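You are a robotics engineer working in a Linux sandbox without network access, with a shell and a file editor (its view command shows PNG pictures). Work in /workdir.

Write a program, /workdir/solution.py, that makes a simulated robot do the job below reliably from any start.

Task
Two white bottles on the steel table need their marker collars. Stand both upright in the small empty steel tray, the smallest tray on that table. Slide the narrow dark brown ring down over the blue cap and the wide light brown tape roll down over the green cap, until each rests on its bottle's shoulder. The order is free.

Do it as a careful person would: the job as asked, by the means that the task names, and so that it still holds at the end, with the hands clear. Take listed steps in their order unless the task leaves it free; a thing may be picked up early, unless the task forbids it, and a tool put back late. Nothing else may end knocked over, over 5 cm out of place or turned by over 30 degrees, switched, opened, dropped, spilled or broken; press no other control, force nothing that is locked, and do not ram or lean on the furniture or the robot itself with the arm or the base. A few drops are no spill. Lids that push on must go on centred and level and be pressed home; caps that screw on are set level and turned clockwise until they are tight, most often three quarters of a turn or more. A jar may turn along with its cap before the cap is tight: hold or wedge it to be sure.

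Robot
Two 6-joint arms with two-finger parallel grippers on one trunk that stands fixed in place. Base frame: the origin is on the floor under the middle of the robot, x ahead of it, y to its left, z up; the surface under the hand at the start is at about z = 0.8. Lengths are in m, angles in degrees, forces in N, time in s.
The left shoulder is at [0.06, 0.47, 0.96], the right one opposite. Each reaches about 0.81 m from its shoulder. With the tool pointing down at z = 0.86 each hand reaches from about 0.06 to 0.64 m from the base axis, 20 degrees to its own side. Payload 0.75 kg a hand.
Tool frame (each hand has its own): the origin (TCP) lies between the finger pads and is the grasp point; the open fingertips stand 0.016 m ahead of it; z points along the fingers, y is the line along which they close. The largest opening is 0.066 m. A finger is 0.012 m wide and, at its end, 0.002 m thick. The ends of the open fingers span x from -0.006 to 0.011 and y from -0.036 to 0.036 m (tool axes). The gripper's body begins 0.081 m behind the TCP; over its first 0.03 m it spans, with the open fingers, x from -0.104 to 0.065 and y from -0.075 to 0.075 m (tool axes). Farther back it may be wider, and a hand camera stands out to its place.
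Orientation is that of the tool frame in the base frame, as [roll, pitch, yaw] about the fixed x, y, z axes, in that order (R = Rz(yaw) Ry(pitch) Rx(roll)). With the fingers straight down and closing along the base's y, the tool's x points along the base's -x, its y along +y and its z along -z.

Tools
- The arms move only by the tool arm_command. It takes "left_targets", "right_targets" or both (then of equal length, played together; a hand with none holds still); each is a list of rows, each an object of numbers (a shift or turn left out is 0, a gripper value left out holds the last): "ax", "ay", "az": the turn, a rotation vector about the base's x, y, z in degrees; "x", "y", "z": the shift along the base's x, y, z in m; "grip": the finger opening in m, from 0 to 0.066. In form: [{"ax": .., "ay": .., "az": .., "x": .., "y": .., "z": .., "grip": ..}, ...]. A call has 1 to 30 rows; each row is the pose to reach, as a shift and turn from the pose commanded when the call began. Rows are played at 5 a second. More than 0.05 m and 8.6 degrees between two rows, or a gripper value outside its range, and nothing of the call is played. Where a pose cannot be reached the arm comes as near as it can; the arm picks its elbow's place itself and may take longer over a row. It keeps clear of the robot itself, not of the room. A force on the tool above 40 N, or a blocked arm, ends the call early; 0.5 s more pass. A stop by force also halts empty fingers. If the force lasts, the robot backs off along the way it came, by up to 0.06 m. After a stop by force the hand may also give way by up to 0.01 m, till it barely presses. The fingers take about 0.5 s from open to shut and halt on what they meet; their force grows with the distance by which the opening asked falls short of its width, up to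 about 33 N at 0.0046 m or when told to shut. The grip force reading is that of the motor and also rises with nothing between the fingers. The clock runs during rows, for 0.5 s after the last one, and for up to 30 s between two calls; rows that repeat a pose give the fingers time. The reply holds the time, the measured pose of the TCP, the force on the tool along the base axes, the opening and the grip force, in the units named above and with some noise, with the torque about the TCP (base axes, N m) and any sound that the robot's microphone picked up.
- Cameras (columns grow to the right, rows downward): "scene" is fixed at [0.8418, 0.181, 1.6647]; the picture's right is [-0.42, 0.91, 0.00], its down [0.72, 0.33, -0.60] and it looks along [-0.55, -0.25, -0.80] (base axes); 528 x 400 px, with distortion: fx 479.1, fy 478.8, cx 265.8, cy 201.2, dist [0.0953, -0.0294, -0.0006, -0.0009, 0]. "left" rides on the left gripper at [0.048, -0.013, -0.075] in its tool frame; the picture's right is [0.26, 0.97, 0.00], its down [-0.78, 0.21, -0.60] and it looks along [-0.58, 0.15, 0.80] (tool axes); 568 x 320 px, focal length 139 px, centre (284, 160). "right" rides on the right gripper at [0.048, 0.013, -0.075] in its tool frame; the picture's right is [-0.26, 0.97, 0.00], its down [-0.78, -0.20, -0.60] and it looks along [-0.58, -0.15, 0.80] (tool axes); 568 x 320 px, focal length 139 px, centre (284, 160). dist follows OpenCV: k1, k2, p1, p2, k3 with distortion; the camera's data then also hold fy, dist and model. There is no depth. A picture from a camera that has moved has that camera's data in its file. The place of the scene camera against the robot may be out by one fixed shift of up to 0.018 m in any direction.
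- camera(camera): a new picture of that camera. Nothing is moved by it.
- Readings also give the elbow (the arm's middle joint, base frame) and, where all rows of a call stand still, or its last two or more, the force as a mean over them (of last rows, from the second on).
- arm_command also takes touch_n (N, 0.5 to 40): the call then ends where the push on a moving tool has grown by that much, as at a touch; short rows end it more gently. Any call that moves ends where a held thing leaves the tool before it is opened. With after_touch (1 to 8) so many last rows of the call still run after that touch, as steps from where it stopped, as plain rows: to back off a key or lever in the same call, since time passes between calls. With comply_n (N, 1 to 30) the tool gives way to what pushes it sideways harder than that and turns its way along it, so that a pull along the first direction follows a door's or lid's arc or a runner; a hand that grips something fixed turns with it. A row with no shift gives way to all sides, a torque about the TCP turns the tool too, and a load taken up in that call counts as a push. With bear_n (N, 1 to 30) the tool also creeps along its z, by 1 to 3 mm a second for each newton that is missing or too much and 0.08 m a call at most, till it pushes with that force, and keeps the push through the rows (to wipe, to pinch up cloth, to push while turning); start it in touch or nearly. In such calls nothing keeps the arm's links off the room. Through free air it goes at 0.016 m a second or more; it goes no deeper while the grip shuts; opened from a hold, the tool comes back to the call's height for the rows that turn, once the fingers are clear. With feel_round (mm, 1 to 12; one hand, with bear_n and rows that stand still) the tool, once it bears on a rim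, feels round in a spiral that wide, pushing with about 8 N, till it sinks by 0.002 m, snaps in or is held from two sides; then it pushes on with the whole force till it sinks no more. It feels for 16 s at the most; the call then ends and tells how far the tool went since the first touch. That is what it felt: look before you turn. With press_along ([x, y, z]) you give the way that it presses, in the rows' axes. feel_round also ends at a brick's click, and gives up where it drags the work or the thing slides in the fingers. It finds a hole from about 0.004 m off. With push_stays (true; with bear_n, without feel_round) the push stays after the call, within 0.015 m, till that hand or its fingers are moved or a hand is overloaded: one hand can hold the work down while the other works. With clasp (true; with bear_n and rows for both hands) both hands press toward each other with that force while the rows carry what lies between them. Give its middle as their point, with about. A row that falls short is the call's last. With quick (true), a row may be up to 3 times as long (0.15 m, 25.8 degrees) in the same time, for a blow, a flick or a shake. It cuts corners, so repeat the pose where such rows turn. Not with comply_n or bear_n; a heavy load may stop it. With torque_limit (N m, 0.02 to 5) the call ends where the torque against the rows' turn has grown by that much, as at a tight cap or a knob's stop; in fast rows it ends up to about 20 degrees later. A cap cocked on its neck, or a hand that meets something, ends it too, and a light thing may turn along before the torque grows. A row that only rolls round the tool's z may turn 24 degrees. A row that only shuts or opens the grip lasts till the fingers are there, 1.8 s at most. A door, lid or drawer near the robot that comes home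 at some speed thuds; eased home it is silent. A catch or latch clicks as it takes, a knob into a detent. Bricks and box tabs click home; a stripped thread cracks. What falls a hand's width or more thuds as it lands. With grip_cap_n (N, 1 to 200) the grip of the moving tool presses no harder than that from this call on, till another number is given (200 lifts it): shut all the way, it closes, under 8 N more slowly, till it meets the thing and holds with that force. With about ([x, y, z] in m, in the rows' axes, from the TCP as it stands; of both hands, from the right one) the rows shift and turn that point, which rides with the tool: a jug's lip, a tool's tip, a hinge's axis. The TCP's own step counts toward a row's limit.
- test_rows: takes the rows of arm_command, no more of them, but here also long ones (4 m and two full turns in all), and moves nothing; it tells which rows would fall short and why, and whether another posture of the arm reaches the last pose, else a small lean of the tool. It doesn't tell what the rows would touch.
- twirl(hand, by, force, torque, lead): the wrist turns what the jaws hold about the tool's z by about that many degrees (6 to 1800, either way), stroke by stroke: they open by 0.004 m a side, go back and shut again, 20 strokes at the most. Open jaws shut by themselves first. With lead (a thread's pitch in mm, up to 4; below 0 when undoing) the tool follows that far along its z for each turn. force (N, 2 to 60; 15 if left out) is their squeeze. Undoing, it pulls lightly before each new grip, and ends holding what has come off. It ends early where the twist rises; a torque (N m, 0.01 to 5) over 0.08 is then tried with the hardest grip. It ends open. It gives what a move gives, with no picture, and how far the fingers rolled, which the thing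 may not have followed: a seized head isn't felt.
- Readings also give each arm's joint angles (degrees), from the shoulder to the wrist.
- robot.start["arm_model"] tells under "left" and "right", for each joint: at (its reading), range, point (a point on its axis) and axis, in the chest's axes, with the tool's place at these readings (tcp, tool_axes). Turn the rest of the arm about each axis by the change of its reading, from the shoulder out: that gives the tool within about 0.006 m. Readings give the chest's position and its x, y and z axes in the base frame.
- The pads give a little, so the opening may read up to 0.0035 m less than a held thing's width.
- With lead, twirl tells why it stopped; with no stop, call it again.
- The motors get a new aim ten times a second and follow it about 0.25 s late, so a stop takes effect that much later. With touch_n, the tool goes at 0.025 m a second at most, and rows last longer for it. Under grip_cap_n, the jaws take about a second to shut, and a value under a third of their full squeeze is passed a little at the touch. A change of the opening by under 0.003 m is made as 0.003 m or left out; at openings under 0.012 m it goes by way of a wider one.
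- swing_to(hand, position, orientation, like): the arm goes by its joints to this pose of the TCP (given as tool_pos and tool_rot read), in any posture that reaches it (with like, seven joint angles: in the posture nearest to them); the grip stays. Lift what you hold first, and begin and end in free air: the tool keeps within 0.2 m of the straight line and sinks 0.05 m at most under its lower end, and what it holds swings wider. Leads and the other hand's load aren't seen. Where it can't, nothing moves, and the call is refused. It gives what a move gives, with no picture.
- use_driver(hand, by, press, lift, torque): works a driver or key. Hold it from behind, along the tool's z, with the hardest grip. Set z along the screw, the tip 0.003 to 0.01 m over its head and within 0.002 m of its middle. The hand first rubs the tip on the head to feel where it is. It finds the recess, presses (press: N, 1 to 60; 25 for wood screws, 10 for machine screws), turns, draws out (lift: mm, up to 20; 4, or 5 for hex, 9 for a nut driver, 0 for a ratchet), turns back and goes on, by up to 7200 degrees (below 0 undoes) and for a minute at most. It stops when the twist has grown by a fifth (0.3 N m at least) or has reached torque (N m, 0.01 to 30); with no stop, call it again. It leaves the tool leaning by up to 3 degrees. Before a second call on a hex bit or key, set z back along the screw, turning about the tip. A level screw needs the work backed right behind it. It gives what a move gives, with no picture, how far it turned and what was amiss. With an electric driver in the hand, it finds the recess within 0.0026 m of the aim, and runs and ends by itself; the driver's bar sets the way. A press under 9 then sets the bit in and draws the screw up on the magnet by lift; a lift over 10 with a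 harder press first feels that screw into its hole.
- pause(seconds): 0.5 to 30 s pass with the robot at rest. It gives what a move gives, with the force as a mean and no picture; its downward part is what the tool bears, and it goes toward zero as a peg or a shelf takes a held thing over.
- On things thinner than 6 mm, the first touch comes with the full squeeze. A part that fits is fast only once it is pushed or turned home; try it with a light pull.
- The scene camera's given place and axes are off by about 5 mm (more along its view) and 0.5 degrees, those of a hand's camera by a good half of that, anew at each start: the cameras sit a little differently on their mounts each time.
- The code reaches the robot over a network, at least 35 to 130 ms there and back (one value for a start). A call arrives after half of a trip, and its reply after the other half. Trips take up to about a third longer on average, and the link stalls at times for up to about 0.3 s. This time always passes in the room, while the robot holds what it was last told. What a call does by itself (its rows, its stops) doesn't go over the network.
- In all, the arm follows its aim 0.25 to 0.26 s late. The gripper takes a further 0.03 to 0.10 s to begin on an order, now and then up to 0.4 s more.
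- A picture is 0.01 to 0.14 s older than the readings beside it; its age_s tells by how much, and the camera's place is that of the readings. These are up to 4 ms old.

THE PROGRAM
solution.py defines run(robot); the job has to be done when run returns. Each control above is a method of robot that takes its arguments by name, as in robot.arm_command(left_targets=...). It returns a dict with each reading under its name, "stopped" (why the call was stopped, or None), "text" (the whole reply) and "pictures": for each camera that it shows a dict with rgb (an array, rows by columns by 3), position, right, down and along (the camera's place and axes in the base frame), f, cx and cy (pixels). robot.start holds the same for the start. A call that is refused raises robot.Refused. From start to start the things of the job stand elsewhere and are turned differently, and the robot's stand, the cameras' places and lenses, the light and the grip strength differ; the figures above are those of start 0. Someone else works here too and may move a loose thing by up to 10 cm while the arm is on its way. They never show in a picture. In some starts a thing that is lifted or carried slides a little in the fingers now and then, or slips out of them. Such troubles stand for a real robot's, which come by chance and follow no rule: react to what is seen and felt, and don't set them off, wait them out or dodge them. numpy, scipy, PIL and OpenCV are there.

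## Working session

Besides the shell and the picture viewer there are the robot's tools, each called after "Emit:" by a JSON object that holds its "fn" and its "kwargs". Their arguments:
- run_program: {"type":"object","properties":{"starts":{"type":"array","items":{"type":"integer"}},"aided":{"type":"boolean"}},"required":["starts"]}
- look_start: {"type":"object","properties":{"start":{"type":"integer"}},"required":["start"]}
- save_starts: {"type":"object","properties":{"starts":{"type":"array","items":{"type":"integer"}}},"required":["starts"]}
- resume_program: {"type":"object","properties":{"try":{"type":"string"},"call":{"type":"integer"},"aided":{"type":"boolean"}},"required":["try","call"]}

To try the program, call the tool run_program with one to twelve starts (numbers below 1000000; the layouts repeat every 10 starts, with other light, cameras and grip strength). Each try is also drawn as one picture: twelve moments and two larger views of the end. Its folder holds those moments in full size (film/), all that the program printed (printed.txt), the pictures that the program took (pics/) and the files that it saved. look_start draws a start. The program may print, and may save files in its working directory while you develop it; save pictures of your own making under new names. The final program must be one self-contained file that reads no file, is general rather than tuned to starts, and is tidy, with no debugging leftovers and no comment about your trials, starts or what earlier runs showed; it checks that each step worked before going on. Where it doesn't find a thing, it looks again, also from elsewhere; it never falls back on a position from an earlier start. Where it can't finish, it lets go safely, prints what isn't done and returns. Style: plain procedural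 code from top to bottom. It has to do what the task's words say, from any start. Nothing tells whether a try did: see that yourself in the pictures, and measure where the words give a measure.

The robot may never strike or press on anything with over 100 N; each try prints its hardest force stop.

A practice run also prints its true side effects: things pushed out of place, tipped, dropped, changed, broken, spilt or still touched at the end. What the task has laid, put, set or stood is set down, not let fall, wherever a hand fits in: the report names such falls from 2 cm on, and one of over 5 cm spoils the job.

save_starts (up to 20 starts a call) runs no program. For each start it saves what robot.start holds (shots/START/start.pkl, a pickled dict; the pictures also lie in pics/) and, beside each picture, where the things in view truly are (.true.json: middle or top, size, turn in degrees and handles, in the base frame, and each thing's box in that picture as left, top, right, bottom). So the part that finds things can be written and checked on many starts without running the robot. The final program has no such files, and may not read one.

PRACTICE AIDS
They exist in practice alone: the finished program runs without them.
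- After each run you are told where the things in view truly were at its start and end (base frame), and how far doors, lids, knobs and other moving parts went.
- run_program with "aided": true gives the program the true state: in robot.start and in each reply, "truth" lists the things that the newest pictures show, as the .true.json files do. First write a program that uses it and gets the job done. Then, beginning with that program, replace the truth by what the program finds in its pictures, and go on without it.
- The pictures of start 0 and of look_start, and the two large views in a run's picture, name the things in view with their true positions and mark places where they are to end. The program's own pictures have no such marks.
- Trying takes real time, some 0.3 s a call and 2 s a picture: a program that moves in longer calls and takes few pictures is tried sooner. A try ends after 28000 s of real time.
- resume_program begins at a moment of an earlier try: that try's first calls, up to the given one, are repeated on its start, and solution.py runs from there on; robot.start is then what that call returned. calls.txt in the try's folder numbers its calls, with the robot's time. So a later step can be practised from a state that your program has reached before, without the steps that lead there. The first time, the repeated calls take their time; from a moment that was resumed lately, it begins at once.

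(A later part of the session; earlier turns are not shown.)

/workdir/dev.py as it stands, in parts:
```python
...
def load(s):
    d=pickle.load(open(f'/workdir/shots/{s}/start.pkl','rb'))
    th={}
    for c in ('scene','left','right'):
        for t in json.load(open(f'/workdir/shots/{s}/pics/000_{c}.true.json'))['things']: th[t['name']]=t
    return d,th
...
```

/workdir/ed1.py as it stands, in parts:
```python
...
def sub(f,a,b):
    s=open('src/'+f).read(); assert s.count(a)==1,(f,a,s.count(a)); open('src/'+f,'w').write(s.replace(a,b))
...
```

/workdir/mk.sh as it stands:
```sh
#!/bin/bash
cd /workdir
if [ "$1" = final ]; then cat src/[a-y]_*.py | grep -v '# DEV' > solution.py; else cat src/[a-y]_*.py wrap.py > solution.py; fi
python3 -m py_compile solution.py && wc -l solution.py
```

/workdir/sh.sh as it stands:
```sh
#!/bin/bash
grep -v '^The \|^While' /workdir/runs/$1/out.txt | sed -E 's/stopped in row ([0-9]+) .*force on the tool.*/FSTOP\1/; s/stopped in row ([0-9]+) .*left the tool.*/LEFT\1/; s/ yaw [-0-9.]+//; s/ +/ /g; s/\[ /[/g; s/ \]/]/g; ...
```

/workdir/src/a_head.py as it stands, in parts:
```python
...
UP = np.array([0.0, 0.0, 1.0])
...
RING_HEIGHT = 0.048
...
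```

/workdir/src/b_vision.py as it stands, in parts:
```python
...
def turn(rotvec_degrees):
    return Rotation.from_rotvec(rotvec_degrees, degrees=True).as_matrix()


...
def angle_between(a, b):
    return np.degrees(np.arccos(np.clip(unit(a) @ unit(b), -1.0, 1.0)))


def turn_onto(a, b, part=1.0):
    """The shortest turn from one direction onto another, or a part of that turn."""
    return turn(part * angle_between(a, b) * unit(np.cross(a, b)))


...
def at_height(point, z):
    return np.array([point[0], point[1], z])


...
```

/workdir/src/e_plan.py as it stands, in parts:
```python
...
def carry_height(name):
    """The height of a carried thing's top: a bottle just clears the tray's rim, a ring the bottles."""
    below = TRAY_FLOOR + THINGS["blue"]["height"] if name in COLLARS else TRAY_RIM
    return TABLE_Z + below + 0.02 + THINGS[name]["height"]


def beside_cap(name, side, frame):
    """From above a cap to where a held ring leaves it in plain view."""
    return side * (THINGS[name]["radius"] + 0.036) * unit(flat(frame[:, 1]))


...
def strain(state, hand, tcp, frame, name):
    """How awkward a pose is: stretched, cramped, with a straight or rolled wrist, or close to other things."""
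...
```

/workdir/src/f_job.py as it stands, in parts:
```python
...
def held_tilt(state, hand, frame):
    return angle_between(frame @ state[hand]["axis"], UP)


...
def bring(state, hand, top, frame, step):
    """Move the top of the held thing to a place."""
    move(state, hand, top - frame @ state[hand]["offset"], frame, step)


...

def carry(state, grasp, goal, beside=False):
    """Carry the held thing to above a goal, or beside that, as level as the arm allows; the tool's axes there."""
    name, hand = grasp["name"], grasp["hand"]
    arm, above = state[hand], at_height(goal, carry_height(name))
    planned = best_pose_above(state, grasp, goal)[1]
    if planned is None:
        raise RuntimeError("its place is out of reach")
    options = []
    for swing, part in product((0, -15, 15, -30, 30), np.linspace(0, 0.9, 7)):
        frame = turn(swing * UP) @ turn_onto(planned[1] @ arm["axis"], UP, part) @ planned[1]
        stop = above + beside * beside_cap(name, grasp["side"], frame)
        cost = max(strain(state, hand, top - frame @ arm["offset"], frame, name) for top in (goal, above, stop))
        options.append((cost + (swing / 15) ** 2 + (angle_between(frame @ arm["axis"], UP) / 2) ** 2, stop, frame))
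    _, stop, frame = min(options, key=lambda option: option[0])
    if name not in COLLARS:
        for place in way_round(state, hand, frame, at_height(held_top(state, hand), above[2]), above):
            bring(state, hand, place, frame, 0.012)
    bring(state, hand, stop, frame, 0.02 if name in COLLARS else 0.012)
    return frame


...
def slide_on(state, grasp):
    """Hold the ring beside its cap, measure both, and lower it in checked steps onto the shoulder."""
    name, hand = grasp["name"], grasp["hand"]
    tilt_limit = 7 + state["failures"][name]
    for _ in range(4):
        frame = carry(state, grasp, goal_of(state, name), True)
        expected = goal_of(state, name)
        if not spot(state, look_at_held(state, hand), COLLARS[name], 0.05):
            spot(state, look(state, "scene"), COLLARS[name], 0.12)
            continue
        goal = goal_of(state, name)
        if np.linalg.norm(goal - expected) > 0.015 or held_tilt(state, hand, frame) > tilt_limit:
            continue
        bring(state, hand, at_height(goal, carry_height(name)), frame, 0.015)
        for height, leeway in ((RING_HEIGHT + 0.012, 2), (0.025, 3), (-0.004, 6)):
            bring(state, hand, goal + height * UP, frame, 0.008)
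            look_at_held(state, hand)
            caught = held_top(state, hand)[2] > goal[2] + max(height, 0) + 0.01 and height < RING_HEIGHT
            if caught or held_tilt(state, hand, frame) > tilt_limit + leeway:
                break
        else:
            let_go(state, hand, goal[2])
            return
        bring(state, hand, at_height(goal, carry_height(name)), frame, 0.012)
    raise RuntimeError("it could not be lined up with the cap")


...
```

```bash
cd /workdir && cp solution.py final_v1.py && cp -r src src_v4 && ./mk.sh
```

```text
1302 solution.py
```

Emit:
{"fn": "run_program", "kwargs": {"starts": [100,322,544,766], "aided": true}}

```text
start 100: the program ran to its end; ended at 140 s after 116 calls; force stops 0; side effects: none; picture: runs/030_start100/film.png
truly, at the start (base frame, m): saline bottle middle [0.438, 0.214, 0.895], turned -86.0 degrees; steel tray top [0.5, -0.003, 0.804], turned -90.0 degrees; nearly spent tape roll middle [0.312, 0.203, 0.824], turned -70.0 degrees; peptone bottle middle [0.565, -0.229, 0.885], turned -85.0 degrees; spare tape roll middle [0.281, -0.219, 0.824], turned 37.0 degrees; steel freezing tray middle [0.5, -0.003, 0.821], turned -90.0 degrees
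truly, at the end (base frame, m): saline bottle middle [0.464, 0.069, 0.899], turned -94.0 degrees; steel tray top [0.5, -0.003, 0.804], turned -90.0 degrees; nearly spent tape roll middle [0.463, 0.071, 0.967], turned -40.0 degrees; peptone bottle middle [0.468, -0.075, 0.889], turned -70.0 degrees; spare tape roll middle [0.467, -0.076, 0.954], turned 3.0 degrees
truly, parts that move: third carton left flap turns from 90 (shut) to 0 (open) degrees: -0 at the start, -0 to -0 on the way, -0 at the end
#14 r t=16 n=5 [0.5651, -0.2293, 1.0458] F8 w 0.0 stopped in row 5 (right hand): the held thing left the tool;
TROUBLE green it slipped out of the fingers

start 322: the program ran to its end; ended at 147 s after 121 calls; force stops 0; side effects: none; picture: runs/030_start322/film.png
truly, at the start (base frame, m): saline bottle middle [0.526, 0.084, 0.895], turned -88.0 degrees; steel tray top [0.611, -0.17, 0.804], turned -91.0 degrees; nearly spent tape roll middle [0.302, -0.12, 0.824], turned -158.0 degrees; peptone bottle middle [0.492, -0.535, 0.885], turned 68.0 degrees; spare tape roll middle [0.317, -0.446, 0.824], turned -74.0 degrees; third carton front flap middle [0.572, -0.641, 0.802], turned to 0.0 degrees (shut 90.0, open 0.0)
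truly, at the end (base frame, m): saline bottle middle [0.574, -0.103, 0.899], turned -131.0 degrees; steel tray top [0.611, -0.17, 0.804], turned -91.0 degrees; nearly spent tape roll middle [0.572, -0.107, 0.967], turned 136.0 degrees; peptone bottle middle [0.577, -0.234, 0.889], turned 103.0 degrees; spare tape roll middle [0.577, -0.234, 0.954], turned -77.0 degrees
truly, parts that move: third carton front flap turns from 90 (shut) to 0 (open) degrees: 0 at the start, 0 to 0 on the way, 0 at the end; third carton lid turns from 90 (shut) to 0 (open) degrees: -0 at the start, -0 to -0 on the way, -0 at the end; third carton left flap turns from 90 (shut) to 0 (open) degrees: -0 at the start, -0 to -0 on the way, -0 at the end

start 544: the program ran to its end; ended at 262 s after 191 calls; force stops 0; side effects: none; picture: runs/030_start544/film.png
truly, at the start (base frame, m): saline bottle middle [0.371, 0.382, 0.895], turned -111.0 degrees; steel tray top [0.527, 0.072, 0.804], turned 98.0 degrees; nearly spent tape roll middle [0.255, 0.164, 0.824], turned -10.0 degrees; peptone bottle middle [0.476, -0.256, 0.885], turned -148.0 degrees; spare tape roll middle [0.271, -0.064, 0.824], turned -80.0 degrees; steel freezing tray middle [0.527, 0.072, 0.821], turned 98.0 degrees
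truly, at the end (base frame, m): saline bottle middle [0.471, 0.135, 0.899], turned -134.0 degrees; nearly spent tape roll middle [0.469, 0.138, 0.967], turned 41.0 degrees; peptone bottle middle [0.512, 0.006, 0.889], turned -98.0 degrees; spare tape roll middle [0.505, 0.002, 0.954], turned 80.0 degrees
truly, parts that move: third carton left flap turns from 90 (shut) to 0 (open) degrees: -0 at the start, -0 to -0 on the way, -0 at the end
#57 r t=70 n=12 [0.3152, -0.0596, 0.9582] F3 w 0.0 stopped in row 7 (right hand): the held thing left the tool
TROUBLE wide it slipped out of the fingers
TROUBLE wide it could not be lined up with the cap
TROUBLE wide it could not be lined up with the cap

start 766: the program ran to its end; ended at 122 s after 98 calls; force stops 0; side effects: none; picture: runs/030_start766/film.png
truly, at the start (base frame, m): saline bottle middle [0.307, 0.205, 0.895], turned 38.0 degrees; steel tray top [0.532, -0.065, 0.804], turned 80.0 degrees; nearly spent tape roll middle [0.262, 0.041, 0.824], turned 47.0 degrees; peptone bottle middle [0.474, -0.326, 0.885], turned 166.0 degrees; spare tape roll middle [0.275, -0.29, 0.824], turned 142.0 degrees; steel cup middle [0.607, 0.254, 0.851], turned 5.0 degrees; steel freezing tray middle [0.532, -0.065, 0.821], turned 80.0 degrees
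truly, at the end (base frame, m): saline bottle middle [0.506, -0.002, 0.899], turned 88.0 degrees; steel tray top [0.532, -0.065, 0.804], turned 80.0 degrees; nearly spent tape roll middle [0.505, -0.001, 0.967], turned 101.0 degrees; peptone bottle middle [0.49, -0.125, 0.889], turned -177.0 degrees; spare tape roll middle [0.491, -0.125, 0.954], turned 112.0 degrees; third carton front flap middle [0.521, -0.59, 0.802], turned to 0.0 degrees (shut 90.0, open 0.0)
truly, parts that move: third carton front flap turns from 90 (shut) to 0 (open) degrees: 0 at the start, 0 to 0 on the way, 0 at the end; third carton left flap turns from 90 (shut) to 0 (open) degrees: -0 at the start, -0 to -0 on the way, -0 at the end; third carton lid turns from 90 (shut) to 0 (open) degrees: -0 at the start, -0 to -0 on the way, -0 at the end
```

```bash
cd /workdir && ./sh.sh 030_start544 | sed -n '/PLAN wide/,/PLAN narrow/p' | cut -c1-330
```

```text
PLAN wide right 1 45 11.5 None
#49 r t=61 n=18 [.318 -.123 1.068] F14 w .065 
#50 r t=63 n=5 [.314 -.117 .922] F7 w .062  |#51 spot right wide [.269 -.064 .843] .85 .87 1
#52 r t=64 n=4 [.313 -.088 .871] F13 w .062  |#53 spot right wide [.267 -.06 .848] .83 .82 1
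#54 r t=66 n=4 [.311 -.063 .837] F14 w .062  |#55 spot right wide [.268 -.058 .849] .51 .59 1
#56 r t=67 n=1 [.310 -.060 .838] F12 w .03  TRUE wide [.272 -.07 .824] tilt 0
#57 r t=70 n=12 [.315 -.059 .958] F3 w .0 LEFT7 TRUE wide [.294 -.058 .824] tilt 0
#58 r t=71 n=1 [.314 -.059 .958] F5 w .02 
TROUBLE wide it slipped out of the fingers
#59 r t=72 n=4 [.320 -.094 1.013] F10 w .02 
#60 r t=73 n=2 [.319 -.098 1.069] F9 w .02 
#61 r t=77 n=18 [.252 -.475 1.130] F14 w .065  |#62 spot scene green [.499 .005 .974] .98 .99 0 spot scene blue [.469 .137 .994] .98 1.00 0 spot scene narrow [.25 .17 .848] .92 .69 0 tray scene [.524 .074] 98.0 .87 |#63
#64 r t=82 n=11 [.268 -.099 1.107] F18 w .065  |#65
#66 r t=85 n=11 [.253 -.473 1.132] F9 w .065  |#67 POSE wide [.29 -.05 .85] [. . 1.] 3.47 INSPECT wide [.289 -.05 .825] [-.026 -.034 .999] .99 spot right wide [.288 -.051 .85] .88 .97 2 spot scene wide [.29 -.053 .848] .96 .99 1
ROUND ['blue' 'green' 'narrow' 'tray' 'wide'] ['wide' 'narrow']
PLAN wide right 1 45 11.1 None
#68 r t=92 n=17 [.339 -.120 1.066] F14 w .065 
#69 r t=94 n=6 [.337 -.117 .917] F7 w .062  |#70 spot right wide [.29 -.055 .847] .87 .86 1
#71 r t=95 n=4 [.333 -.085 .871] F14 w .062  |#72 spot right wide [.289 -.054 .848] .90 .80 1
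#73 r t=97 n=4 [.334 -.059 .837] F15 w .062  |#74 spot right wide [.29 -.052 .849] .57 .63 1
#75 r t=99 n=1 [.334 -.056 .838] F8 w .03  TRUE wide [.295 -.064 .824] tilt 0
#76 r t=102 n=12 [.340 -.055 1.052] F11 w .027  TRUE wide [.296 -.058 1.031] tilt 10 |#77 held wide slid [9. 2. -2.] 10 [.289 -.06 1.056] tilt 10 .58
#78 r t=105 n=9 [.466 .041 1.063] F30 w .027  TRUE wide [.437 .067 1.035] tilt 8 |#79 held wide slid [-. 1. .] 0 [.426 .071 1.059] tilt 8 .61 spot right green [.496 .004 .975] .98 .95 3
#80 r t=106 n=2 [.465 .043 1.065] F34 w .027  TRUE wide [.436 .069 1.038] tilt 8 |#81 held wide slid [. -. -.] 0 [.425 .072 1.063] tilt 9 .61 spot right green [.496 .004 .975] .98 .97 3
#82 r t=107 n=2 [.465 .042 1.064] F19 w .027  |#83 held wide slid [-. -. .] 0 [.426 .07 1.063] tilt 8 .57 spot right green [.497 .003 .975] .98 .95 3
#84 r t=109 n=2 [.464 .040 1.062] F27 w .027  TRUE wide [.435 .067 1.036] tilt 7 |#85 held wide slid [-. . -.] 1 [.425 .069 1.061] tilt 9 .60 spot right green [.497 .003 .975] .98 .95 3
TROUBLE wide it could not be lined up with the cap
#86 r t=110 n=2 [.465 .040 1.068] F13 w .027  TRUE wide [.435 .067 1.042] tilt 8
#87 r t=113 n=11 [.354 -.141 1.047] F17 w .027  TRUE wide [.307 -.152 1.035] tilt 3 |#88 held wide slid [. . -.] 0 [.303 -.151 1.06] tilt 2 .58 |#89 tray scene [.523 .073] 98.0 .88
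#90 r t=119 n=20 [.348 -.142 .850] F6 w .027  TRUE wide [.306 -.152 .836] tilt 1
#91 r t=120 n=3 [.352 -.14 .839] F15 w .027  TRUE wide [.31 -.149 .825] tilt 1 |#92 held wide slid [-. -1. .] 1 [.305 -.147 .849] tilt 1 .58
#93 r t=121 n=1 [.351 -.141 .834] F7 w .037 
#94 r t=123 n=7 [.362 -.171 .897] F10 w .037  |#95 spot right wide [.307 -.148 .848] .97 .78 1
#96 r t=125 n=3 [.369 -.199 .947] F10 w .037 
#97 r t=126 n=5 [.371 -.198 1.069] F9 w .037 
#98 r t=130 n=17 [.252 -.473 1.130] F10 w .065  |#99 spot scene green [.498 .004 .974] .98 .99 0 spot scene blue [.468 .136 .994] .98 1.00 0 spot scene narrow [.249 .169 .848] .92 .69 0 tray scene [.523 .073] 98.0 .87 |#100
#101 r t=136 n=9 [.282 -.187 1.110] F15 w .065  |#102
#103 r t=139 n=9 [.254 -.474 1.131] F10 w .065  |#104 POSE wide [.305 -.145 .85] [. . 1.] 3.50 INSPECT wide [.306 -.144 .826] [-.032 -.03 .999] .96 spot right wide [.305 -.145 .849] .88 .99 3 spot scene wide [.306 -.144 .848] .97 .99 1
ROUND ['blue' 'green' 'narrow' 'tray' 'wide'] ['wide' 'narrow']
PLAN wide right 1 45 11.9 None
#105 r t=147 n=18 [.362 -.205 1.063] F15 w .065 
#106 r t=149 n=5 [.354 -.203 .917] F7 w .062  |#107 spot right wide [.306 -.147 .846] .96 .85 1
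#108 r t=150 n=4 [.356 -.172 .869] F12 w .062  |#109 spot right wide [.306 -.146 .848] .97 .82 1
#110 r t=152 n=4 [.349 -.146 .836] F12 w .062  |#111 spot right wide [.307 -.144 .848] .53 .70 0
#112 r t=153 n=1 [.349 -.142 .837] F9 w .030  TRUE wide [.311 -.154 .824] tilt 0
#113 r t=156 n=12 [.355 -.141 1.048] F12 w .027  TRUE wide [.312 -.149 1.031] tilt 10 |#114 held wide slid [9. 2. -2.] 10 [.305 -.152 1.056] tilt 10 .57
#115 r t=160 n=11 [.465 .040 1.060] F29 w .026  TRUE wide [.436 .067 1.034] tilt 9 |#116 held wide slid [-1. . 1.] 4 [.426 .069 1.058] tilt 10 .58 spot right green [.497 .004 .974] .98 .96 3
#117 r t=161 n=2 [.466 .043 1.064] F34 w .026  TRUE wide [.437 .071 1.039] tilt 10 |#118 held wide slid [. -. -1.] 0 [.427 .071 1.063] tilt 10 .57 spot right green [.497 .003 .975] .98 .97 3
#119 r t=162 n=2 [.464 .041 1.064] F34 w .026  TRUE wide [.436 .069 1.039] tilt 10 |#120 held wide slid [-. -. .] 0 [.426 .069 1.063] tilt 10 .57 spot right green [.497 .003 .974] .98 .95 3
#121 r t=164 n=2 [.464 .041 1.063] F34 w .026  |#122 held wide slid [-. -. -.] 0 [.426 .069 1.063] tilt 10 .55 spot right green [.497 .003 .975] .98 .93 3
TROUBLE wide it could not be lined up with the cap
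#123 r t=165 n=2 [.465 .041 1.063] F16 w .026 
#124 r t=168 n=11 [.355 -.143 1.053] F18 w .026  TRUE wide [.309 -.153 1.04] tilt 3 |#125 held wide slid [1. -. -.] 0 [.304 -.153 1.064] tilt 2 .55 |#126 tray scene [.523 .073] 98.0 .88
#127 r t=174 n=21 [.348 -.141 .852] F5 w .026  TRUE wide [.305 -.15 .837] tilt 2
#128 r t=176 n=4 [.350 -.14 .840] F12 w .026  TRUE wide [.307 -.148 .825] tilt 1 |#129 held wide slid [-1. -. -.] 1 [.303 -.147 .849] tilt 1 .57
#130 r t=177 n=1 [.349 -.140 .836] F7 w .036 
#131 r t=179 n=6 [.358 -.169 .895] F10 w .036  |#132 spot right wide [.304 -.148 .848] .97 .75 1
#133 r t=180 n=3 [.362 -.194 .946] F10 w .036 
#134 r t=182 n=5 [.365 -.193 1.071] F8 w .036 
#135 r t=186 n=17 [.254 -.473 1.13] F9 w .065  |#136 spot scene green [.498 .003 .974] .98 .99 0 spot scene blue [.468 .135 .994] .98 1.00 0 spot scene narrow [.249 .168 .848] .92 .69 0 tray scene [.523 .073] 98.0 .87 |#137
#138 r t=191 n=9 [.281 -.190 1.110] F14 w .065  |#139
#140 r t=194 n=9 [.254 -.468 1.129] F9 w .065  |#141 POSE wide [.305 -.145 .85] [. . 1.] 3.49 INSPECT wide [.304 -.145 .825] [-.024 -.026 .999] .98 spot right wide [.303 -.145 .849] .90 .98 2 spot scene wide [.304 -.145 .848] .97 .97 1
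ROUND ['blue' 'green' 'narrow' 'tray' 'wide'] ['wide' 'narrow']
PLAN narrow left -1 25 .8 None
PLAN wide right 1 45 11.8 None
#167 r t=233 n=18 [.361 -.207 1.067] F15 w .065 
#168 r t=235 n=6 [.355 -.203 .915] F7 w .061  |#169 spot right wide [.305 -.149 .847] .96 .89 1
#170 r t=236 n=4 [.353 -.172 .87] F14 w .061  |#171 spot right wide [.305 -.146 .848] .97 .78 1
#172 r t=238 n=4 [.348 -.143 .835] F13 w .061  |#173 spot right wide [.306 -.145 .848] .62 .69 0
#174 r t=239 n=1 [.347 -.140 .836] F12 w .030  TRUE wide [.31 -.153 .824] tilt 0
#175 r t=242 n=12 [.353 -.140 1.050] F11 w .027  TRUE wide [.31 -.148 1.033] tilt 10 |#176 held wide slid [9. 2. -3.] 10 [.304 -.152 1.057] tilt 10 .58
#177 r t=246 n=11 [.466 .042 1.060] F31 w .027  TRUE wide [.437 .067 1.034] tilt 7 |#178 held wide slid [-1. . 1.] 0 [.428 .069 1.058] tilt 8 .60 spot right green [.497 .002 .975] .98 .96 3
#179 r t=248 n=7 [.540 -.026 1.065] F9 w .027  TRUE wide [.511 .001 1.041] tilt 8
#180 r t=250 n=4 [.536 -.025 1.037] F31 w .027  TRUE wide [.505 .0 1.014] tilt 7 |#181 held wide slid [1. . -.] 0 [.497 .001 1.038] tilt 8 .61
#182 r t=252 n=5 [.537 -.026 1.001] F8 w .027  TRUE wide [.507 .0 .977] tilt 7 |#183 held wide slid [-1. . 1.] 0 [.498 .001 1.001] tilt 8 .63
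#184 r t=253 n=4 [.535 -.023 .978] F8 w .027  TRUE green [.512 .006 .889] tilt 0 TRUE wide [.506 .002 .954] tilt 8 |#185 held wide slid [. . -.] 0 [.497 .003 .978] tilt 9 .58
#186 r t=255 n=1 [.536 -.023 .977] F8 w .037 
#187 r t=257 n=7 [.505 -.057 1.035] F16 w .037  |#188 spot right wide [.498 . .976] .64 .73 9
#189 r t=258 n=3 [.487 -.079 1.077] F21 w .037 
#190 r t=262 n=12 [.252 -.473 1.128] F12 w .065  |#191 spot scene wide [.499 .005 .978] .87 .86 3 spot scene narrow [.464 .141 .991] .87 .65 0 tray scene [.523 .072] 98.0 .72
ROUND ['blue' 'green' 'narrow' 'tray' 'wide'] []
Both bottles stand in the tray with their collars on.
```

```bash
cd /workdir && cat > tl.py <<'E'
import sys,cv2,numpy as np
k=float(sys.argv[1]); c=int(sys.argv[2]); ims=[]
for f in sys.argv[3:]:
    im=cv2.imread(f); im=cv2.resize(im,None,fx=k,fy=k,interpolation=cv2.INTER_CUBIC)
    cv2.putText(im,f.split('/')[1][9:]+' '+f.split('/')[-1][:-4],(5,18),0,0.6,(0,255,255),2); ims.append(im)
h=max(i.shape[0] for i in ims); w=max(i.shape[1] for i in ims)
o=np.zeros((h*-(-len(ims)//c),w*c,3),np.uint8)
for n,i in enumerate(ims): o[n//c*h:n//c*h+i.shape[0],n%c*w:n%c*w+i.shape[1]]=i
cv2.imwrite('v/z.png',o)
E
p=runs/029_start322/pics; q=runs/029_start100/pics; python3 tl.py 0.9 3 $p/038_left.png $p/059_left.png $p/078_left.png $p/126_left.png $p/129_left.png $p/131_left.png $q/099_left.png $q/101_left.png $q/105_left.png $q/107_left.png $q/109_left.png $q/113_left.png; ./sh.sh 030_start322 | sed -n '/PLAN blue/,/PLAN wide/p' | cut -c1-300 | head -14
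```

```text
PLAN blue left 0 40 12.6 [.317 .06 .99]
#28 l t=35 n=15 [.491 .116 1.063] F14 w .065  |#29 spot left blue [.525 .086 .991] .96 .99 3
#30 l t=36 n=4 [.508 .098 1.015] F5 w .065  |#31 spot left blue [.526 .084 .99] .83 .96 3
#32 l t=38 n=4 [.523 .086 .988] F16 w .065  |#33 spot left blue [.526 .084 .989] .81 .82 4
#34 l t=39 n=2 [.521 .087 .980] F4 w .065  |#35 spot left blue [.525 .085 .99] .91 .71 4
#36 l t=41 n=1 [.521 .088 .980] F6 w .037 
#37 l t=42 n=5 [.522 .085 1.056] F14 w .037  TRUE blue [.528 .079 .972] tilt 2 |#38 held blue slid [-5. -. -3.] 1 [.527 .081 1.068] tilt 2 .83
#39 l t=47 n=18 [.316 .066 1.037] F19 w .037  TRUE blue [.316 .059 .951] tilt 3 |#40 held blue slid [2. -. 2.] 0 [.32 .061 1.047] tilt 1 .85 |#41 tray scene [.615 -.17] 89.0 .86
#42 l t=49 n=5 [.312 .066 .989] F2 w .037  TRUE blue [.313 .061 .903] tilt 1
#43 l t=50 n=3 [.313 .063 .982] F7 w .037  TRUE blue [.315 .058 .896] tilt 1 |#44 held blue slid [-. . 1.] 2 [.317 .058 .991] tilt 1 .83
#45 l t=52 n=1 [.313 .063 .982] F4 w .065  TRUE blue [.312 .058 .895] tilt 0
#46 l t=53 n=6 [.293 .099 1.034] F9 w .065  |#47 spot left blue [.311 .06 .991] .98 .99 3
#48 l t=55 n=3 [.281 .120 1.075] F9 w .065 
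#49 l t=58 n=12 [.248 .464 1.133] F12 w .065  |#50 spot scene green [.576 -.237 .974] .98 1.00 0 spot scene blue [.311 .059 .99] .98 .99 0 spot scene wide [.315 -.449 .848] .73 .96 2 spot scene narrow [.299 -.12 .848] .83 .74 0 tray scene [.616 -.17] 90.0 .86
```

View /workdir/v/z.png

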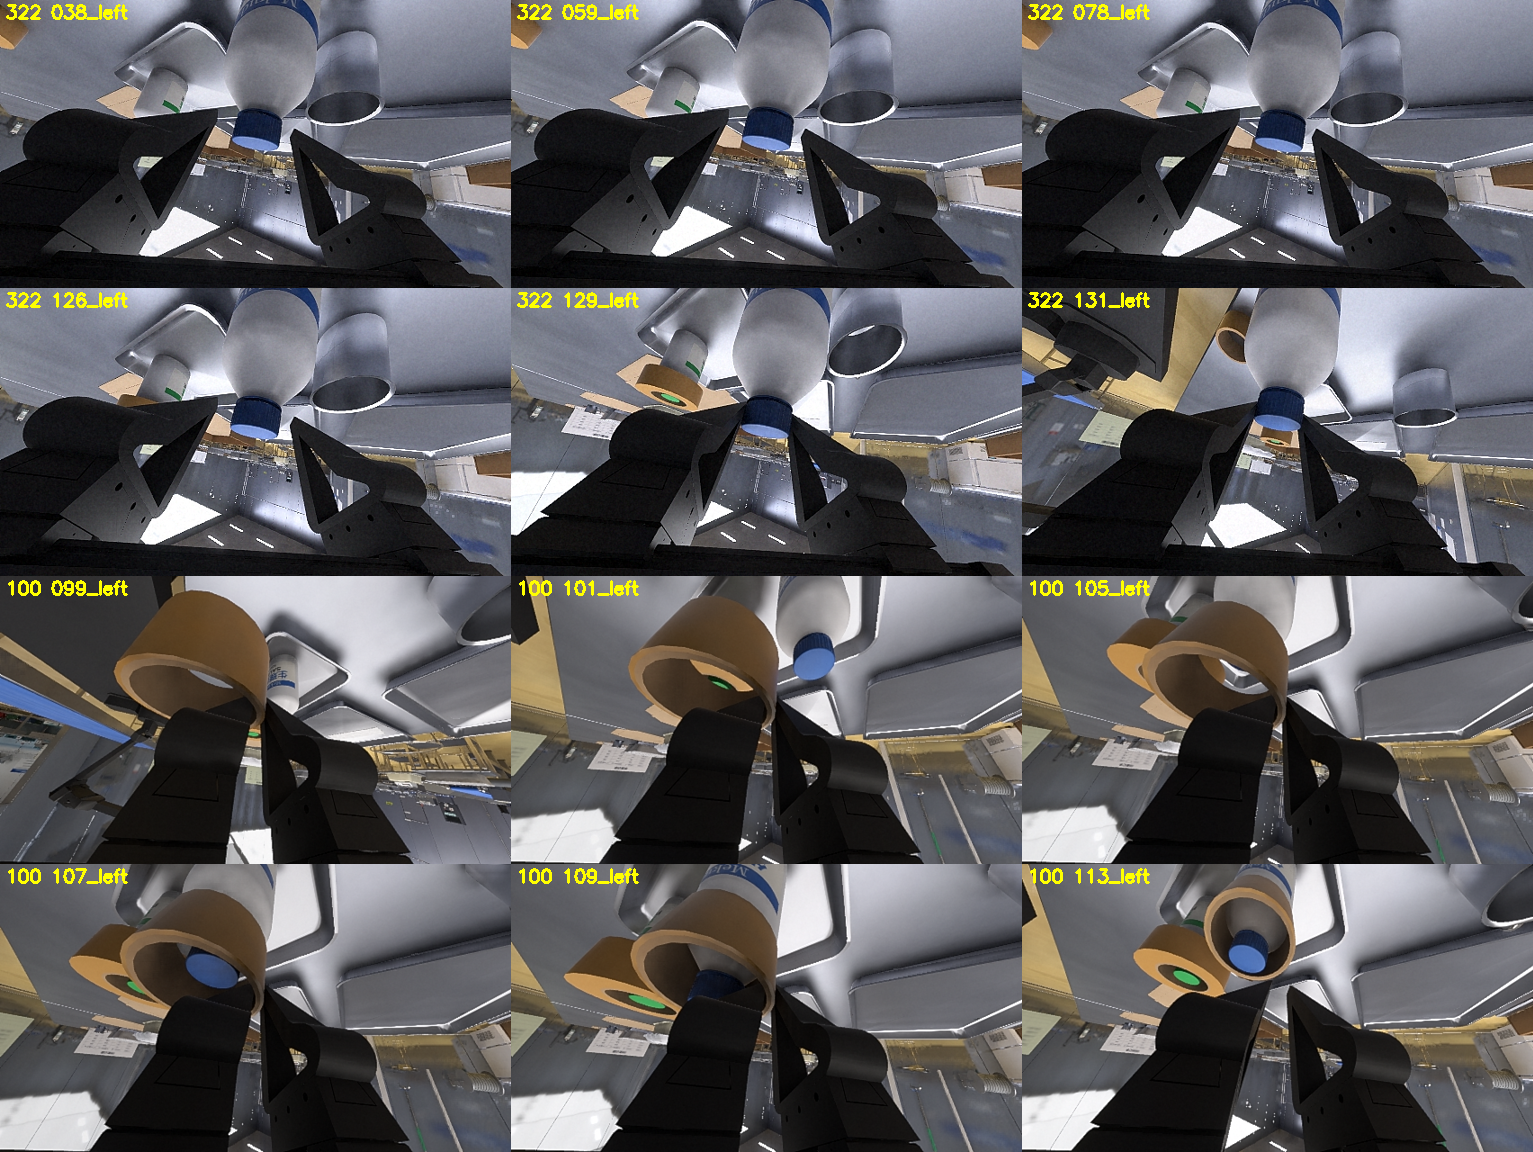

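```bash
cd /workdir && export OMP_NUM_THREADS=1 OPENBLAS_NUM_THREADS=1 && cat > an20.py <<'E'
import sys,glob,pickle,numpy as np
N={'saline bottle':'blue','peptone bottle':'green','nearly spent tape roll':'narrow','spare tape roll':'wide'}
for pat in sys.argv[1:]:
  for d in sorted(glob.glob(pat)):
    try: L=pickle.load(open(d+'/log.pkl','rb'))
    except Exception: continue
    last={}; T=[]
    for k,kw,r in L:
        for t in r.get('truth') or []:
            if t['name'] in N: last[N[t['name']]]=(np.array(t['centre']),t.get('tilt',0))
        T.append(dict(last))
    out=d[5:].ljust(14)
    for ring,b,w in (('wide','green',0.037),('narrow','blue',0.014)):
        I=[i for i,(k,kw,r) in enumerate(L) if k=='arm_command' and 'grip_cap_n' in kw and abs(list(kw.get('left_targets') or kw.get('right_targets'))[0]['grip']-w)<1e-6]
        if not I: continue
        i=I[-1]; h='left' if 'left_targets' in L[i][1] else 'right'
        out+=' | %s %s '%(ring,h[0])+' '.join('%2d'%T[j][ring][1] for j in (i-3,i-1,i,i+1,len(L)-1))+' off %4.1f'%(1000*np.linalg.norm((T[-1][ring][0]-T[-1][b][0])[:2]))+' w %.1f'%(1000*L[i][2][h+'_grip_width'])
    print(out)
E
python3 an20.py 'runs/01[789]_*' 'runs/030_*' 'runs/028_*'
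```

```text
017_start21    | wide l  5  5  5  5  5 off  5.0 w 37.1 | narrow l  1  2  3  3  3 off  2.2 w 13.7
017_start27    | wide r  1  0  0  0  0 off  0.0 w 37.0 | narrow r  1  1  1  2  2 off  1.0 w 13.7
017_start44    | wide r  0  1  1  1  1 off  0.0 w 36.6 | narrow l  0  2  2  3  3 off  2.2 w 14.5
017_start45    | wide r  1  1  0  0  0 off  1.0 w 37.1 | narrow l  5  6  5  5  5 off  5.4 w 14.4
017_start46    | wide r  1  1  1  1  1 off  1.4 w 37.2 | narrow l  3  3  3  3  3 off  2.2 w 14.4
017_start47    | wide r  2  2  2  2  2 off  1.0 w 37.0 | narrow r  5  5  5  4  4 off  4.5 w 14.0
017_start48    | wide r  1  1  1  1  1 off  1.4 w 37.2 | narrow r  9  9  3  3  3 off  2.2 w 13.9
017_start49    | wide r  7  7  6  6  6 off  5.4 w 37.1 | narrow l  2  2  1  2  2 off  1.4 w 14.0
017_start50    | wide r  4  4  4  4  4 off  4.5 w 37.0 | narrow l  6  6  6  6  6 off  5.7 w 14.3
017_start51    | wide l 10 11 10 10 10 off  9.4 w 37.4 | narrow l  1  1  1  1  1 off  1.0 w 14.3
017_start52    | wide r  7  7  7  7  7 off  6.7 w 36.7 | narrow r  7  7  7  6  6 off  6.3 w 13.6
017_start53    | wide r  1  1  1  2  2 off  1.4 w 37.0 | narrow l  0  0  0  1  1 off  0.0 w 13.9
018_start54    | wide r  6  7  4  4  4 off  3.6 w 37.1 | narrow l  0  1  1  2  2 off  2.2 w 14.2
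018_start55    | wide r  1  1  1  1  1 off  1.0 w 37.0 | narrow l  1  1  2  3  3 off  3.2 w 13.8
018_start56    | wide r  1  0  0  0  0 off  1.0 w 36.5 | narrow l  5  5  6  5  5 off  5.1 w 14.3
018_start57    | wide r  2  1  1  1  1 off  1.4 w 37.1 | narrow r  0  1  1  1  1 off  1.0 w 13.7
018_start58    | wide r  1  2  2  2  2 off  2.2 w 36.9 | narrow r  1  1  1  1  1 off  1.0 w 14.6
018_start59    | wide r  4  5  3  3  3 off  2.0 w 37.6 | narrow l  4  3  3  4  4 off  4.1 w 14.4
018_start60    | wide r  6  5  5  5  5 off  4.5 w 36.9 | narrow l  1  1  1  1  1 off  1.0 w 13.7
018_start61    | wide l  0  1  1  1  1 off  1.0 w 36.6 | narrow l  1  1  1  2  2 off  1.0 w 13.9
018_start62    | wide r  1  1  1  1  1 off  1.4 w 37.1 | narrow r  2  2  3  3  3 off  3.0 w 13.7
018_start63    | wide r 11 11 11 11 11 off 10.0 w 36.9 | narrow l  1  1  1  1  1 off  1.4 w 13.5
018_start64    | wide r  6  6  6  6  6 off  5.8 w 37.5 | narrow l  1  1  1  2  2 off  2.2 w 14.0
018_start67    | wide r  2  2  2  2  2 off  2.2 w 36.9 | narrow r  1  1  0  1  1 off  0.0 w 13.8
019_start63    | wide r  1  1  1  1  1 off  1.0 w 37.1 | narrow l  1  1  1  1  1 off  0.0 w 14.3
019_start65    | wide r  1  1  0  0  1 off  0.0 w 37.0 | narrow l  3  4  5  5  5 off  3.0 w 13.9
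019_start66    | wide r  0  2  2  2  2 off  2.2 w 37.0 | narrow l  4  5  5  4  4 off  4.1 w 13.9
019_start68    | wide r  1  0  0  0  0 off  0.0 w 36.8 | narrow r  1  1  2  2  2 off  1.0 w 13.4
019_start69    | wide r  1  1  1  1  1 off  1.4 w 37.0 | narrow l  3  3  4  4  4 off  3.0 w 14.2
019_start70    | wide r  4  4  4  4  4 off  3.6 w 37.0 | narrow l  3  3  3  4  4 off  2.8 w 13.7
019_start71    | wide l  6  6  7  7  6 off  5.8 w 37.0 | narrow l  6  6  4  4  4 off  3.0 w 14.6
019_start72    | wide r  0  0  0  0  0 off  0.0 w 36.7 | narrow r  4  4  4  3  3 off  2.2 w 14.3
019_start73    | wide r  9  7  8  8  8 off  6.7 w 37.0 | narrow l  2  2  4  3  3 off  2.8 w 13.7
019_start74    | wide r  6  6  6  6  6 off  5.8 w 37.3 | narrow l  1  2  3  3  3 off  2.2 w 14.1
019_start75    | wide r  1  1  1  1  1 off  1.4 w 37.2 | narrow l  1  1  1  3  3 off  3.2 w 13.2
019_start76    | wide r  1  2  2  2  2 off  1.4 w 37.0 | narrow l  5  5  5  5  5 off  4.1 w 14.1
030_start100   | wide r  1  1  2  2  2 off  1.4 w 37.2 | narrow l  3  3  3  3  3 off  2.2 w 13.7
030_start322   | wide r  0  0  0  0  0 off  0.0 w 36.6 | narrow r  6  5  6  6  6 off  4.5 w 13.8
030_start544   | wide r  7  8  8  8  8 off  8.1 w 37.5 | narrow l  2  3  5  5  4 off  3.6 w 14.4
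030_start766   | wide r  1  1  1  1  1 off  1.0 w 37.4 | narrow l  3  4  5  2  2 off  1.4 w 13.9
028_start77    | wide r  1  1  0  0  0 off  0.0 w 37.2 | narrow r  0  1  1  2  2 off  2.0 w 13.9
028_start78    | wide r  2  2  2  2  2 off  1.4 w 36.7 | narrow r  0  1  3  1  1 off  1.0 w 13.8
028_start79    | wide r  1  1  1  1  1 off  2.0 w 36.6 | narrow l  4  4  5  4  4 off  4.1 w 13.9
028_start80    | wide r  2  3  1  1  1 off  1.4 w 37.1 | narrow l  3  2  3  3  3 off  2.8 w 13.6
028_start81    | wide l  3  3  3  3  3 off  2.8 w 37.2 | narrow l  1  2  2  2  2 off  1.4 w 14.1
028_start82    | wide r 179 179 179 179 179 off  1.4 w 37.0 | narrow r  1  2  3  2  2 off  2.2 w 13.5
028_start83    | wide r  6  6  6  6  6 off  5.8 w 37.4 | narrow l  3  2  3  3  3 off  2.0 w 14.3
028_start84    | wide r  8  8  7  7  7 off  6.4 w 37.8 | narrow l  1  1  1  2  2 off  1.4 w 14.3
```

```bash
cd /workdir && for r in 017_start51:wide 018_start63:wide 019_start73:wide 017_start52:wide 017_start52:narrow 017_start48:narrow 017_start50:narrow 017_start45:narrow 018_start56:narrow 019_start74:wide 017_start49:wide; do echo "== $r"; ./sh.sh ${r%:*} | grep "held ${r#*:}" | tail -6 | sed -E 's/ [lr] t=[0-9]+ n=[0-9]+ \[[^]]*\] F[0-9]+ w [.0-9]+//; s/TRUE [a-z]+ \[[^]]*\] tilt/T/g; s/\|#[0-9]+ held [a-z]+//; s/ \[[-. 0-9]*\] tilt/ M/; s/spot.*/spot/' | tr '\n' ';' | cut -c1-400; echo;  grep "PLAN ${r#*:}" runs/${r%:*}/out.txt | tail -1; done
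```

```text
== 017_start51:wide
#97  T 10  slid [4. -2. -4.] 9 M 9 .69;#99  T 6  slid [1. . -2.] 7 M 8 .67 spot;#101  T 7  slid [. -. -.] 0 M 9 .66 spot;#105  T 10  slid [1. 1. 1.] 4 M 12 .62;#107  T 0 T 11  slid [-. . .] 1 M 13 .65;

PLAN wide left 1 40 9.9 None
== 018_start63:wide
#61  T 2  slid [7. 2. -4.] 3 M 3 .46;#63  T 4  slid [-. . 1.] 3 M 6 .47 spot;#67  T 11  slid [. . 2.] 8 M 12 .58;#69  T 0 T 11  slid [-. -. .] 1 M 12 .58;

PLAN wide right 1 40 11.0 None
== 019_start73:wide
#73  T 0  slid [5. 3. -3.] 0 M 0 .70;#75  T 10  slid [. -3. 5.] 11 M 9 .71 spot;#77  T 8  slid [. . -.] 0 M 8 .72 spot;#80  T 8  slid [-. . .] 0 M 8 .70;#82  T 9  slid [1. . .] 0 M 8 .72;#84  T 0 T 7  slid [-1. . -1.] 1 M 7 .70;

PLAN wide right -1 40 11.5 None
== 017_start52:wide
#79  T 7  slid [6. 2. -2.] 7 M 7 .56;#81  T 7  slid [. 1. 2.] 6 M 8 .53 spot;#85  T 7  slid [1. -1. -2.] 1 M 9 .53;#87  T 0 T 7  slid [-. -. 2.] 2 M 9 .51;

PLAN wide right 1 30 3.0 None
== 017_start52:narrow
#103  T 3  slid [5. -3. -9.] 3 M 3 .58;#105  T 10  slid [-1. 2. 3.] 11 M 10 .83 spot;#107  T 7  slid [. -. .] 0 M 7 .84 spot;#111  T 7  slid [-. . .] 0 M 6 .83;#113  T 3 T 7  slid [-. -1. -.] 1 M 7 .82;

PLAN narrow right 1 45 11.5 None
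== 017_start48:narrow
#83  T 5  slid [1. -2. -6.] 5 M 5 .87;#85  T 6  slid [1. . 1.] 5 M 6 .93 spot;#89  T 9  slid [2. 1. 1.] 4 M 9 .98;#91  T 4 T 9  slid [-. -. -.] 1 M 9 .93;

PLAN narrow right 1 25 1.6 None
== 017_start50:narrow
#81  T 8  slid [2. -. 1.] 8 M 8 .92;#83  T 3  slid [-. -. 1.] 0 M 2 .92 spot;#87  T 6  slid [2. . .] 3 M 5 .96;#89  T 2 T 6  slid [-1. -. -1.] 1 M 6 .96;

PLAN narrow left -1 30 2.4 None
== 017_start45:narrow
#101  T 11  slid [2. 2. -4.] 11 M 11 .78;#103  T 5  slid [1. -1. 1.] 2 M 6 .75 spot;#107  T 5  slid [1. -. -1.] 0 M 6 .81;#109  T 4 T 6  slid [-1. 1. -.] 1 M 7 .80;

PLAN narrow left -1 40 7.4 None
== 018_start56:narrow
#81  T 3  slid [5. 2. -8.] 3 M 3 .68;#83  T 4  slid [-1. -. 1.] 2 M 4 .70 spot;#87  T 5  slid [1. . .] 0 M 4 .78;#89  T 4 T 5  slid [-. -. -.] 0 M 4 .76;

PLAN narrow left -1 45 12.2 None
== 019_start74:wide
#57  T 9  slid [9. 2. -3.] 9 M 10 .61;#59  T 6  slid [-1. 1. .] 0 M 6 .58 spot;#62  T 6  slid [. -1. -.] 0 M 7 .60;#64  T 6  slid [-. . -.] 0 M 6 .60;#66  T 0 T 6  slid [-. -. -.] 0 M 6 .57;

PLAN wide right 1 45 10.1 None
== 017_start49:wide
#76  T 8  slid [6. 1. -3.] 8 M 8 .53;#78  T 2  slid [-1. -. 1.] 0 M 3 .51 spot;#82  T 7  slid [1. -1. -.] 4 M 7 .55;#84  T 0 T 7  slid [-. . .] 0 M 7 .51;

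PLAN wide right 1 40 8.6 None
```

```bash
cd /workdir && cat > e_lv.py <<'E'
from ed1 import *
f='src/f_job.py'
sub(f,'''def carry(state, grasp, goal, beside=False):''','''def levelled(state, hand, frame, tops):
    """These tool axes, turned to hold the thing at these places as level as the arm allows, and their cost."""
    arm, options = state[hand], []
    for part in np.linspace(0, 0.9, 7):
        turned = turn_onto(frame @ arm["axis"], UP, part) @ frame
        cost = max(strain(state, hand, top - turned @ arm["offset"], turned, arm["holds"]) for top in tops)
        options.append((turned, cost + (held_tilt(state, hand, turned) / 2) ** 2))
    return min(options, key=lambda option: option[1])


def carry(state, grasp, goal, beside=False):''')
sub(f,'''    arm, above = state[hand], at_height(goal, carry_height(name))
''','''    above = at_height(goal, carry_height(name))
''')
sub(f,'''    for swing, part in product((0, -15, 15, -30, 30), np.linspace(0, 0.9, 7)):
        frame = turn(swing * UP) @ turn_onto(planned[1] @ arm["axis"], UP, part) @ planned[1]
        stop = above + beside * beside_cap(name, grasp["side"], frame)
        cost = max(strain(state, hand, top - frame @ arm["offset"], frame, name) for top in (goal, above, stop))
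        options.append((cost + (swing / 15) ** 2 + (angle_between(frame @ arm["axis"], UP) / 2) ** 2, stop, frame))
''','''    for swing in (0, -15, 15, -30, 30):
        swung = turn(swing * UP) @ planned[1]
        stop = above + beside * beside_cap(name, grasp["side"], swung)
        frame, cost = levelled(state, hand, swung, (goal, above, stop))
        options.append((cost + (swing / 15) ** 2, stop, frame))
''')
sub(f,'''        for height, leeway in ((RING_HEIGHT + 0.012, 2), (0.025, 3), (-0.004, 6)):
            bring(''','''        for height in (RING_HEIGHT + 0.012, 0.025, -0.004):
            frame = levelled(state, hand, frame, (goal + height * UP, goal))[0]
            bring(''')
sub(f,'tilt_limit + leeway','tilt_limit + 2')
sub(f,'and lower it in checked steps onto','and lower it level and in checked steps onto')
E
cat ed1.py | head -20; python3 e_lv.py && ./mk.sh && diff <(cat src_v4/f_job.py) src/f_job.py
```

```text
import re
def sub(f,a,b):
    s=open('src/'+f).read(); assert s.count(a)==1,(f,a,s.count(a)); open('src/'+f,'w').write(s.replace(a,b))
def fn(f,name,new):
    s=open('src/'+f).read(); m=re.search(r'^def %s\(.*?(?=^def |\Z)'%name,s,re.S|re.M); assert m,name
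    tail='\n\n' if m.end()<len(s) else ''
    open('src/'+f,'w').write(s[:m.start()]+(new.strip('\n')+'\n'+tail if new else '')+s[m.end():])Traceback (most recent call last):
  File "/workdir/e_lv.py", line 3, in <module>
    sub(f,'''def carry(state, grasp, goal, beside=False):''','''def levelled(state, hand, frame, tops):
    ~~~^^^^^^^^^^^^^^^^^^^^^^^^^^^^^^^^^^^^^^^^^^^^^^^^^^^^^^^^^^^^^^^^^^^^^^^^^^^^^^^^^^^^^^^^^^^^^^^^
        """These tool axes, turned to hold the thing at these places as level as the arm allows, and their cost."""
        ^^^^^^^^^^^^^^^^^^^^^^^^^^^^^^^^^^^^^^^^^^^^^^^^^^^^^^^^^^^^^^^^^^^^^^^^^^^^^^^^^^^^^^^^^^^^^^^^^^^^^^^^^^^
    ...<7 lines>...
    
    
    def carry(state, grasp, goal, beside=False):''')
    ^^^^^^^^^^^^^^^^^^^^^^^^^^^^^^^^^^^^^^^^^^^^^^^^
  File "/workdir/ed1.py", line 3, in sub
    s=open('src/'+f).read(); assert s.count(a)==1,(f,a,s.count(a)); open('src/'+f,'w').write(s.replace(a,b))
      ~~~~^^^^^^^^^^
FileNotFoundError: [Errno 2] No such file or directory: 'src/src/f_job.py'
```

```bash
cd /workdir && sed -i "s#f='src/f_job.py'#f='f_job.py'#" e_lv.py && python3 e_lv.py && ./mk.sh && diff src_v4/f_job.py src/f_job.py | grep -c '^[<>]'; cat ed1.py > /dev/null
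```

```text
1313 solution.py
29
```

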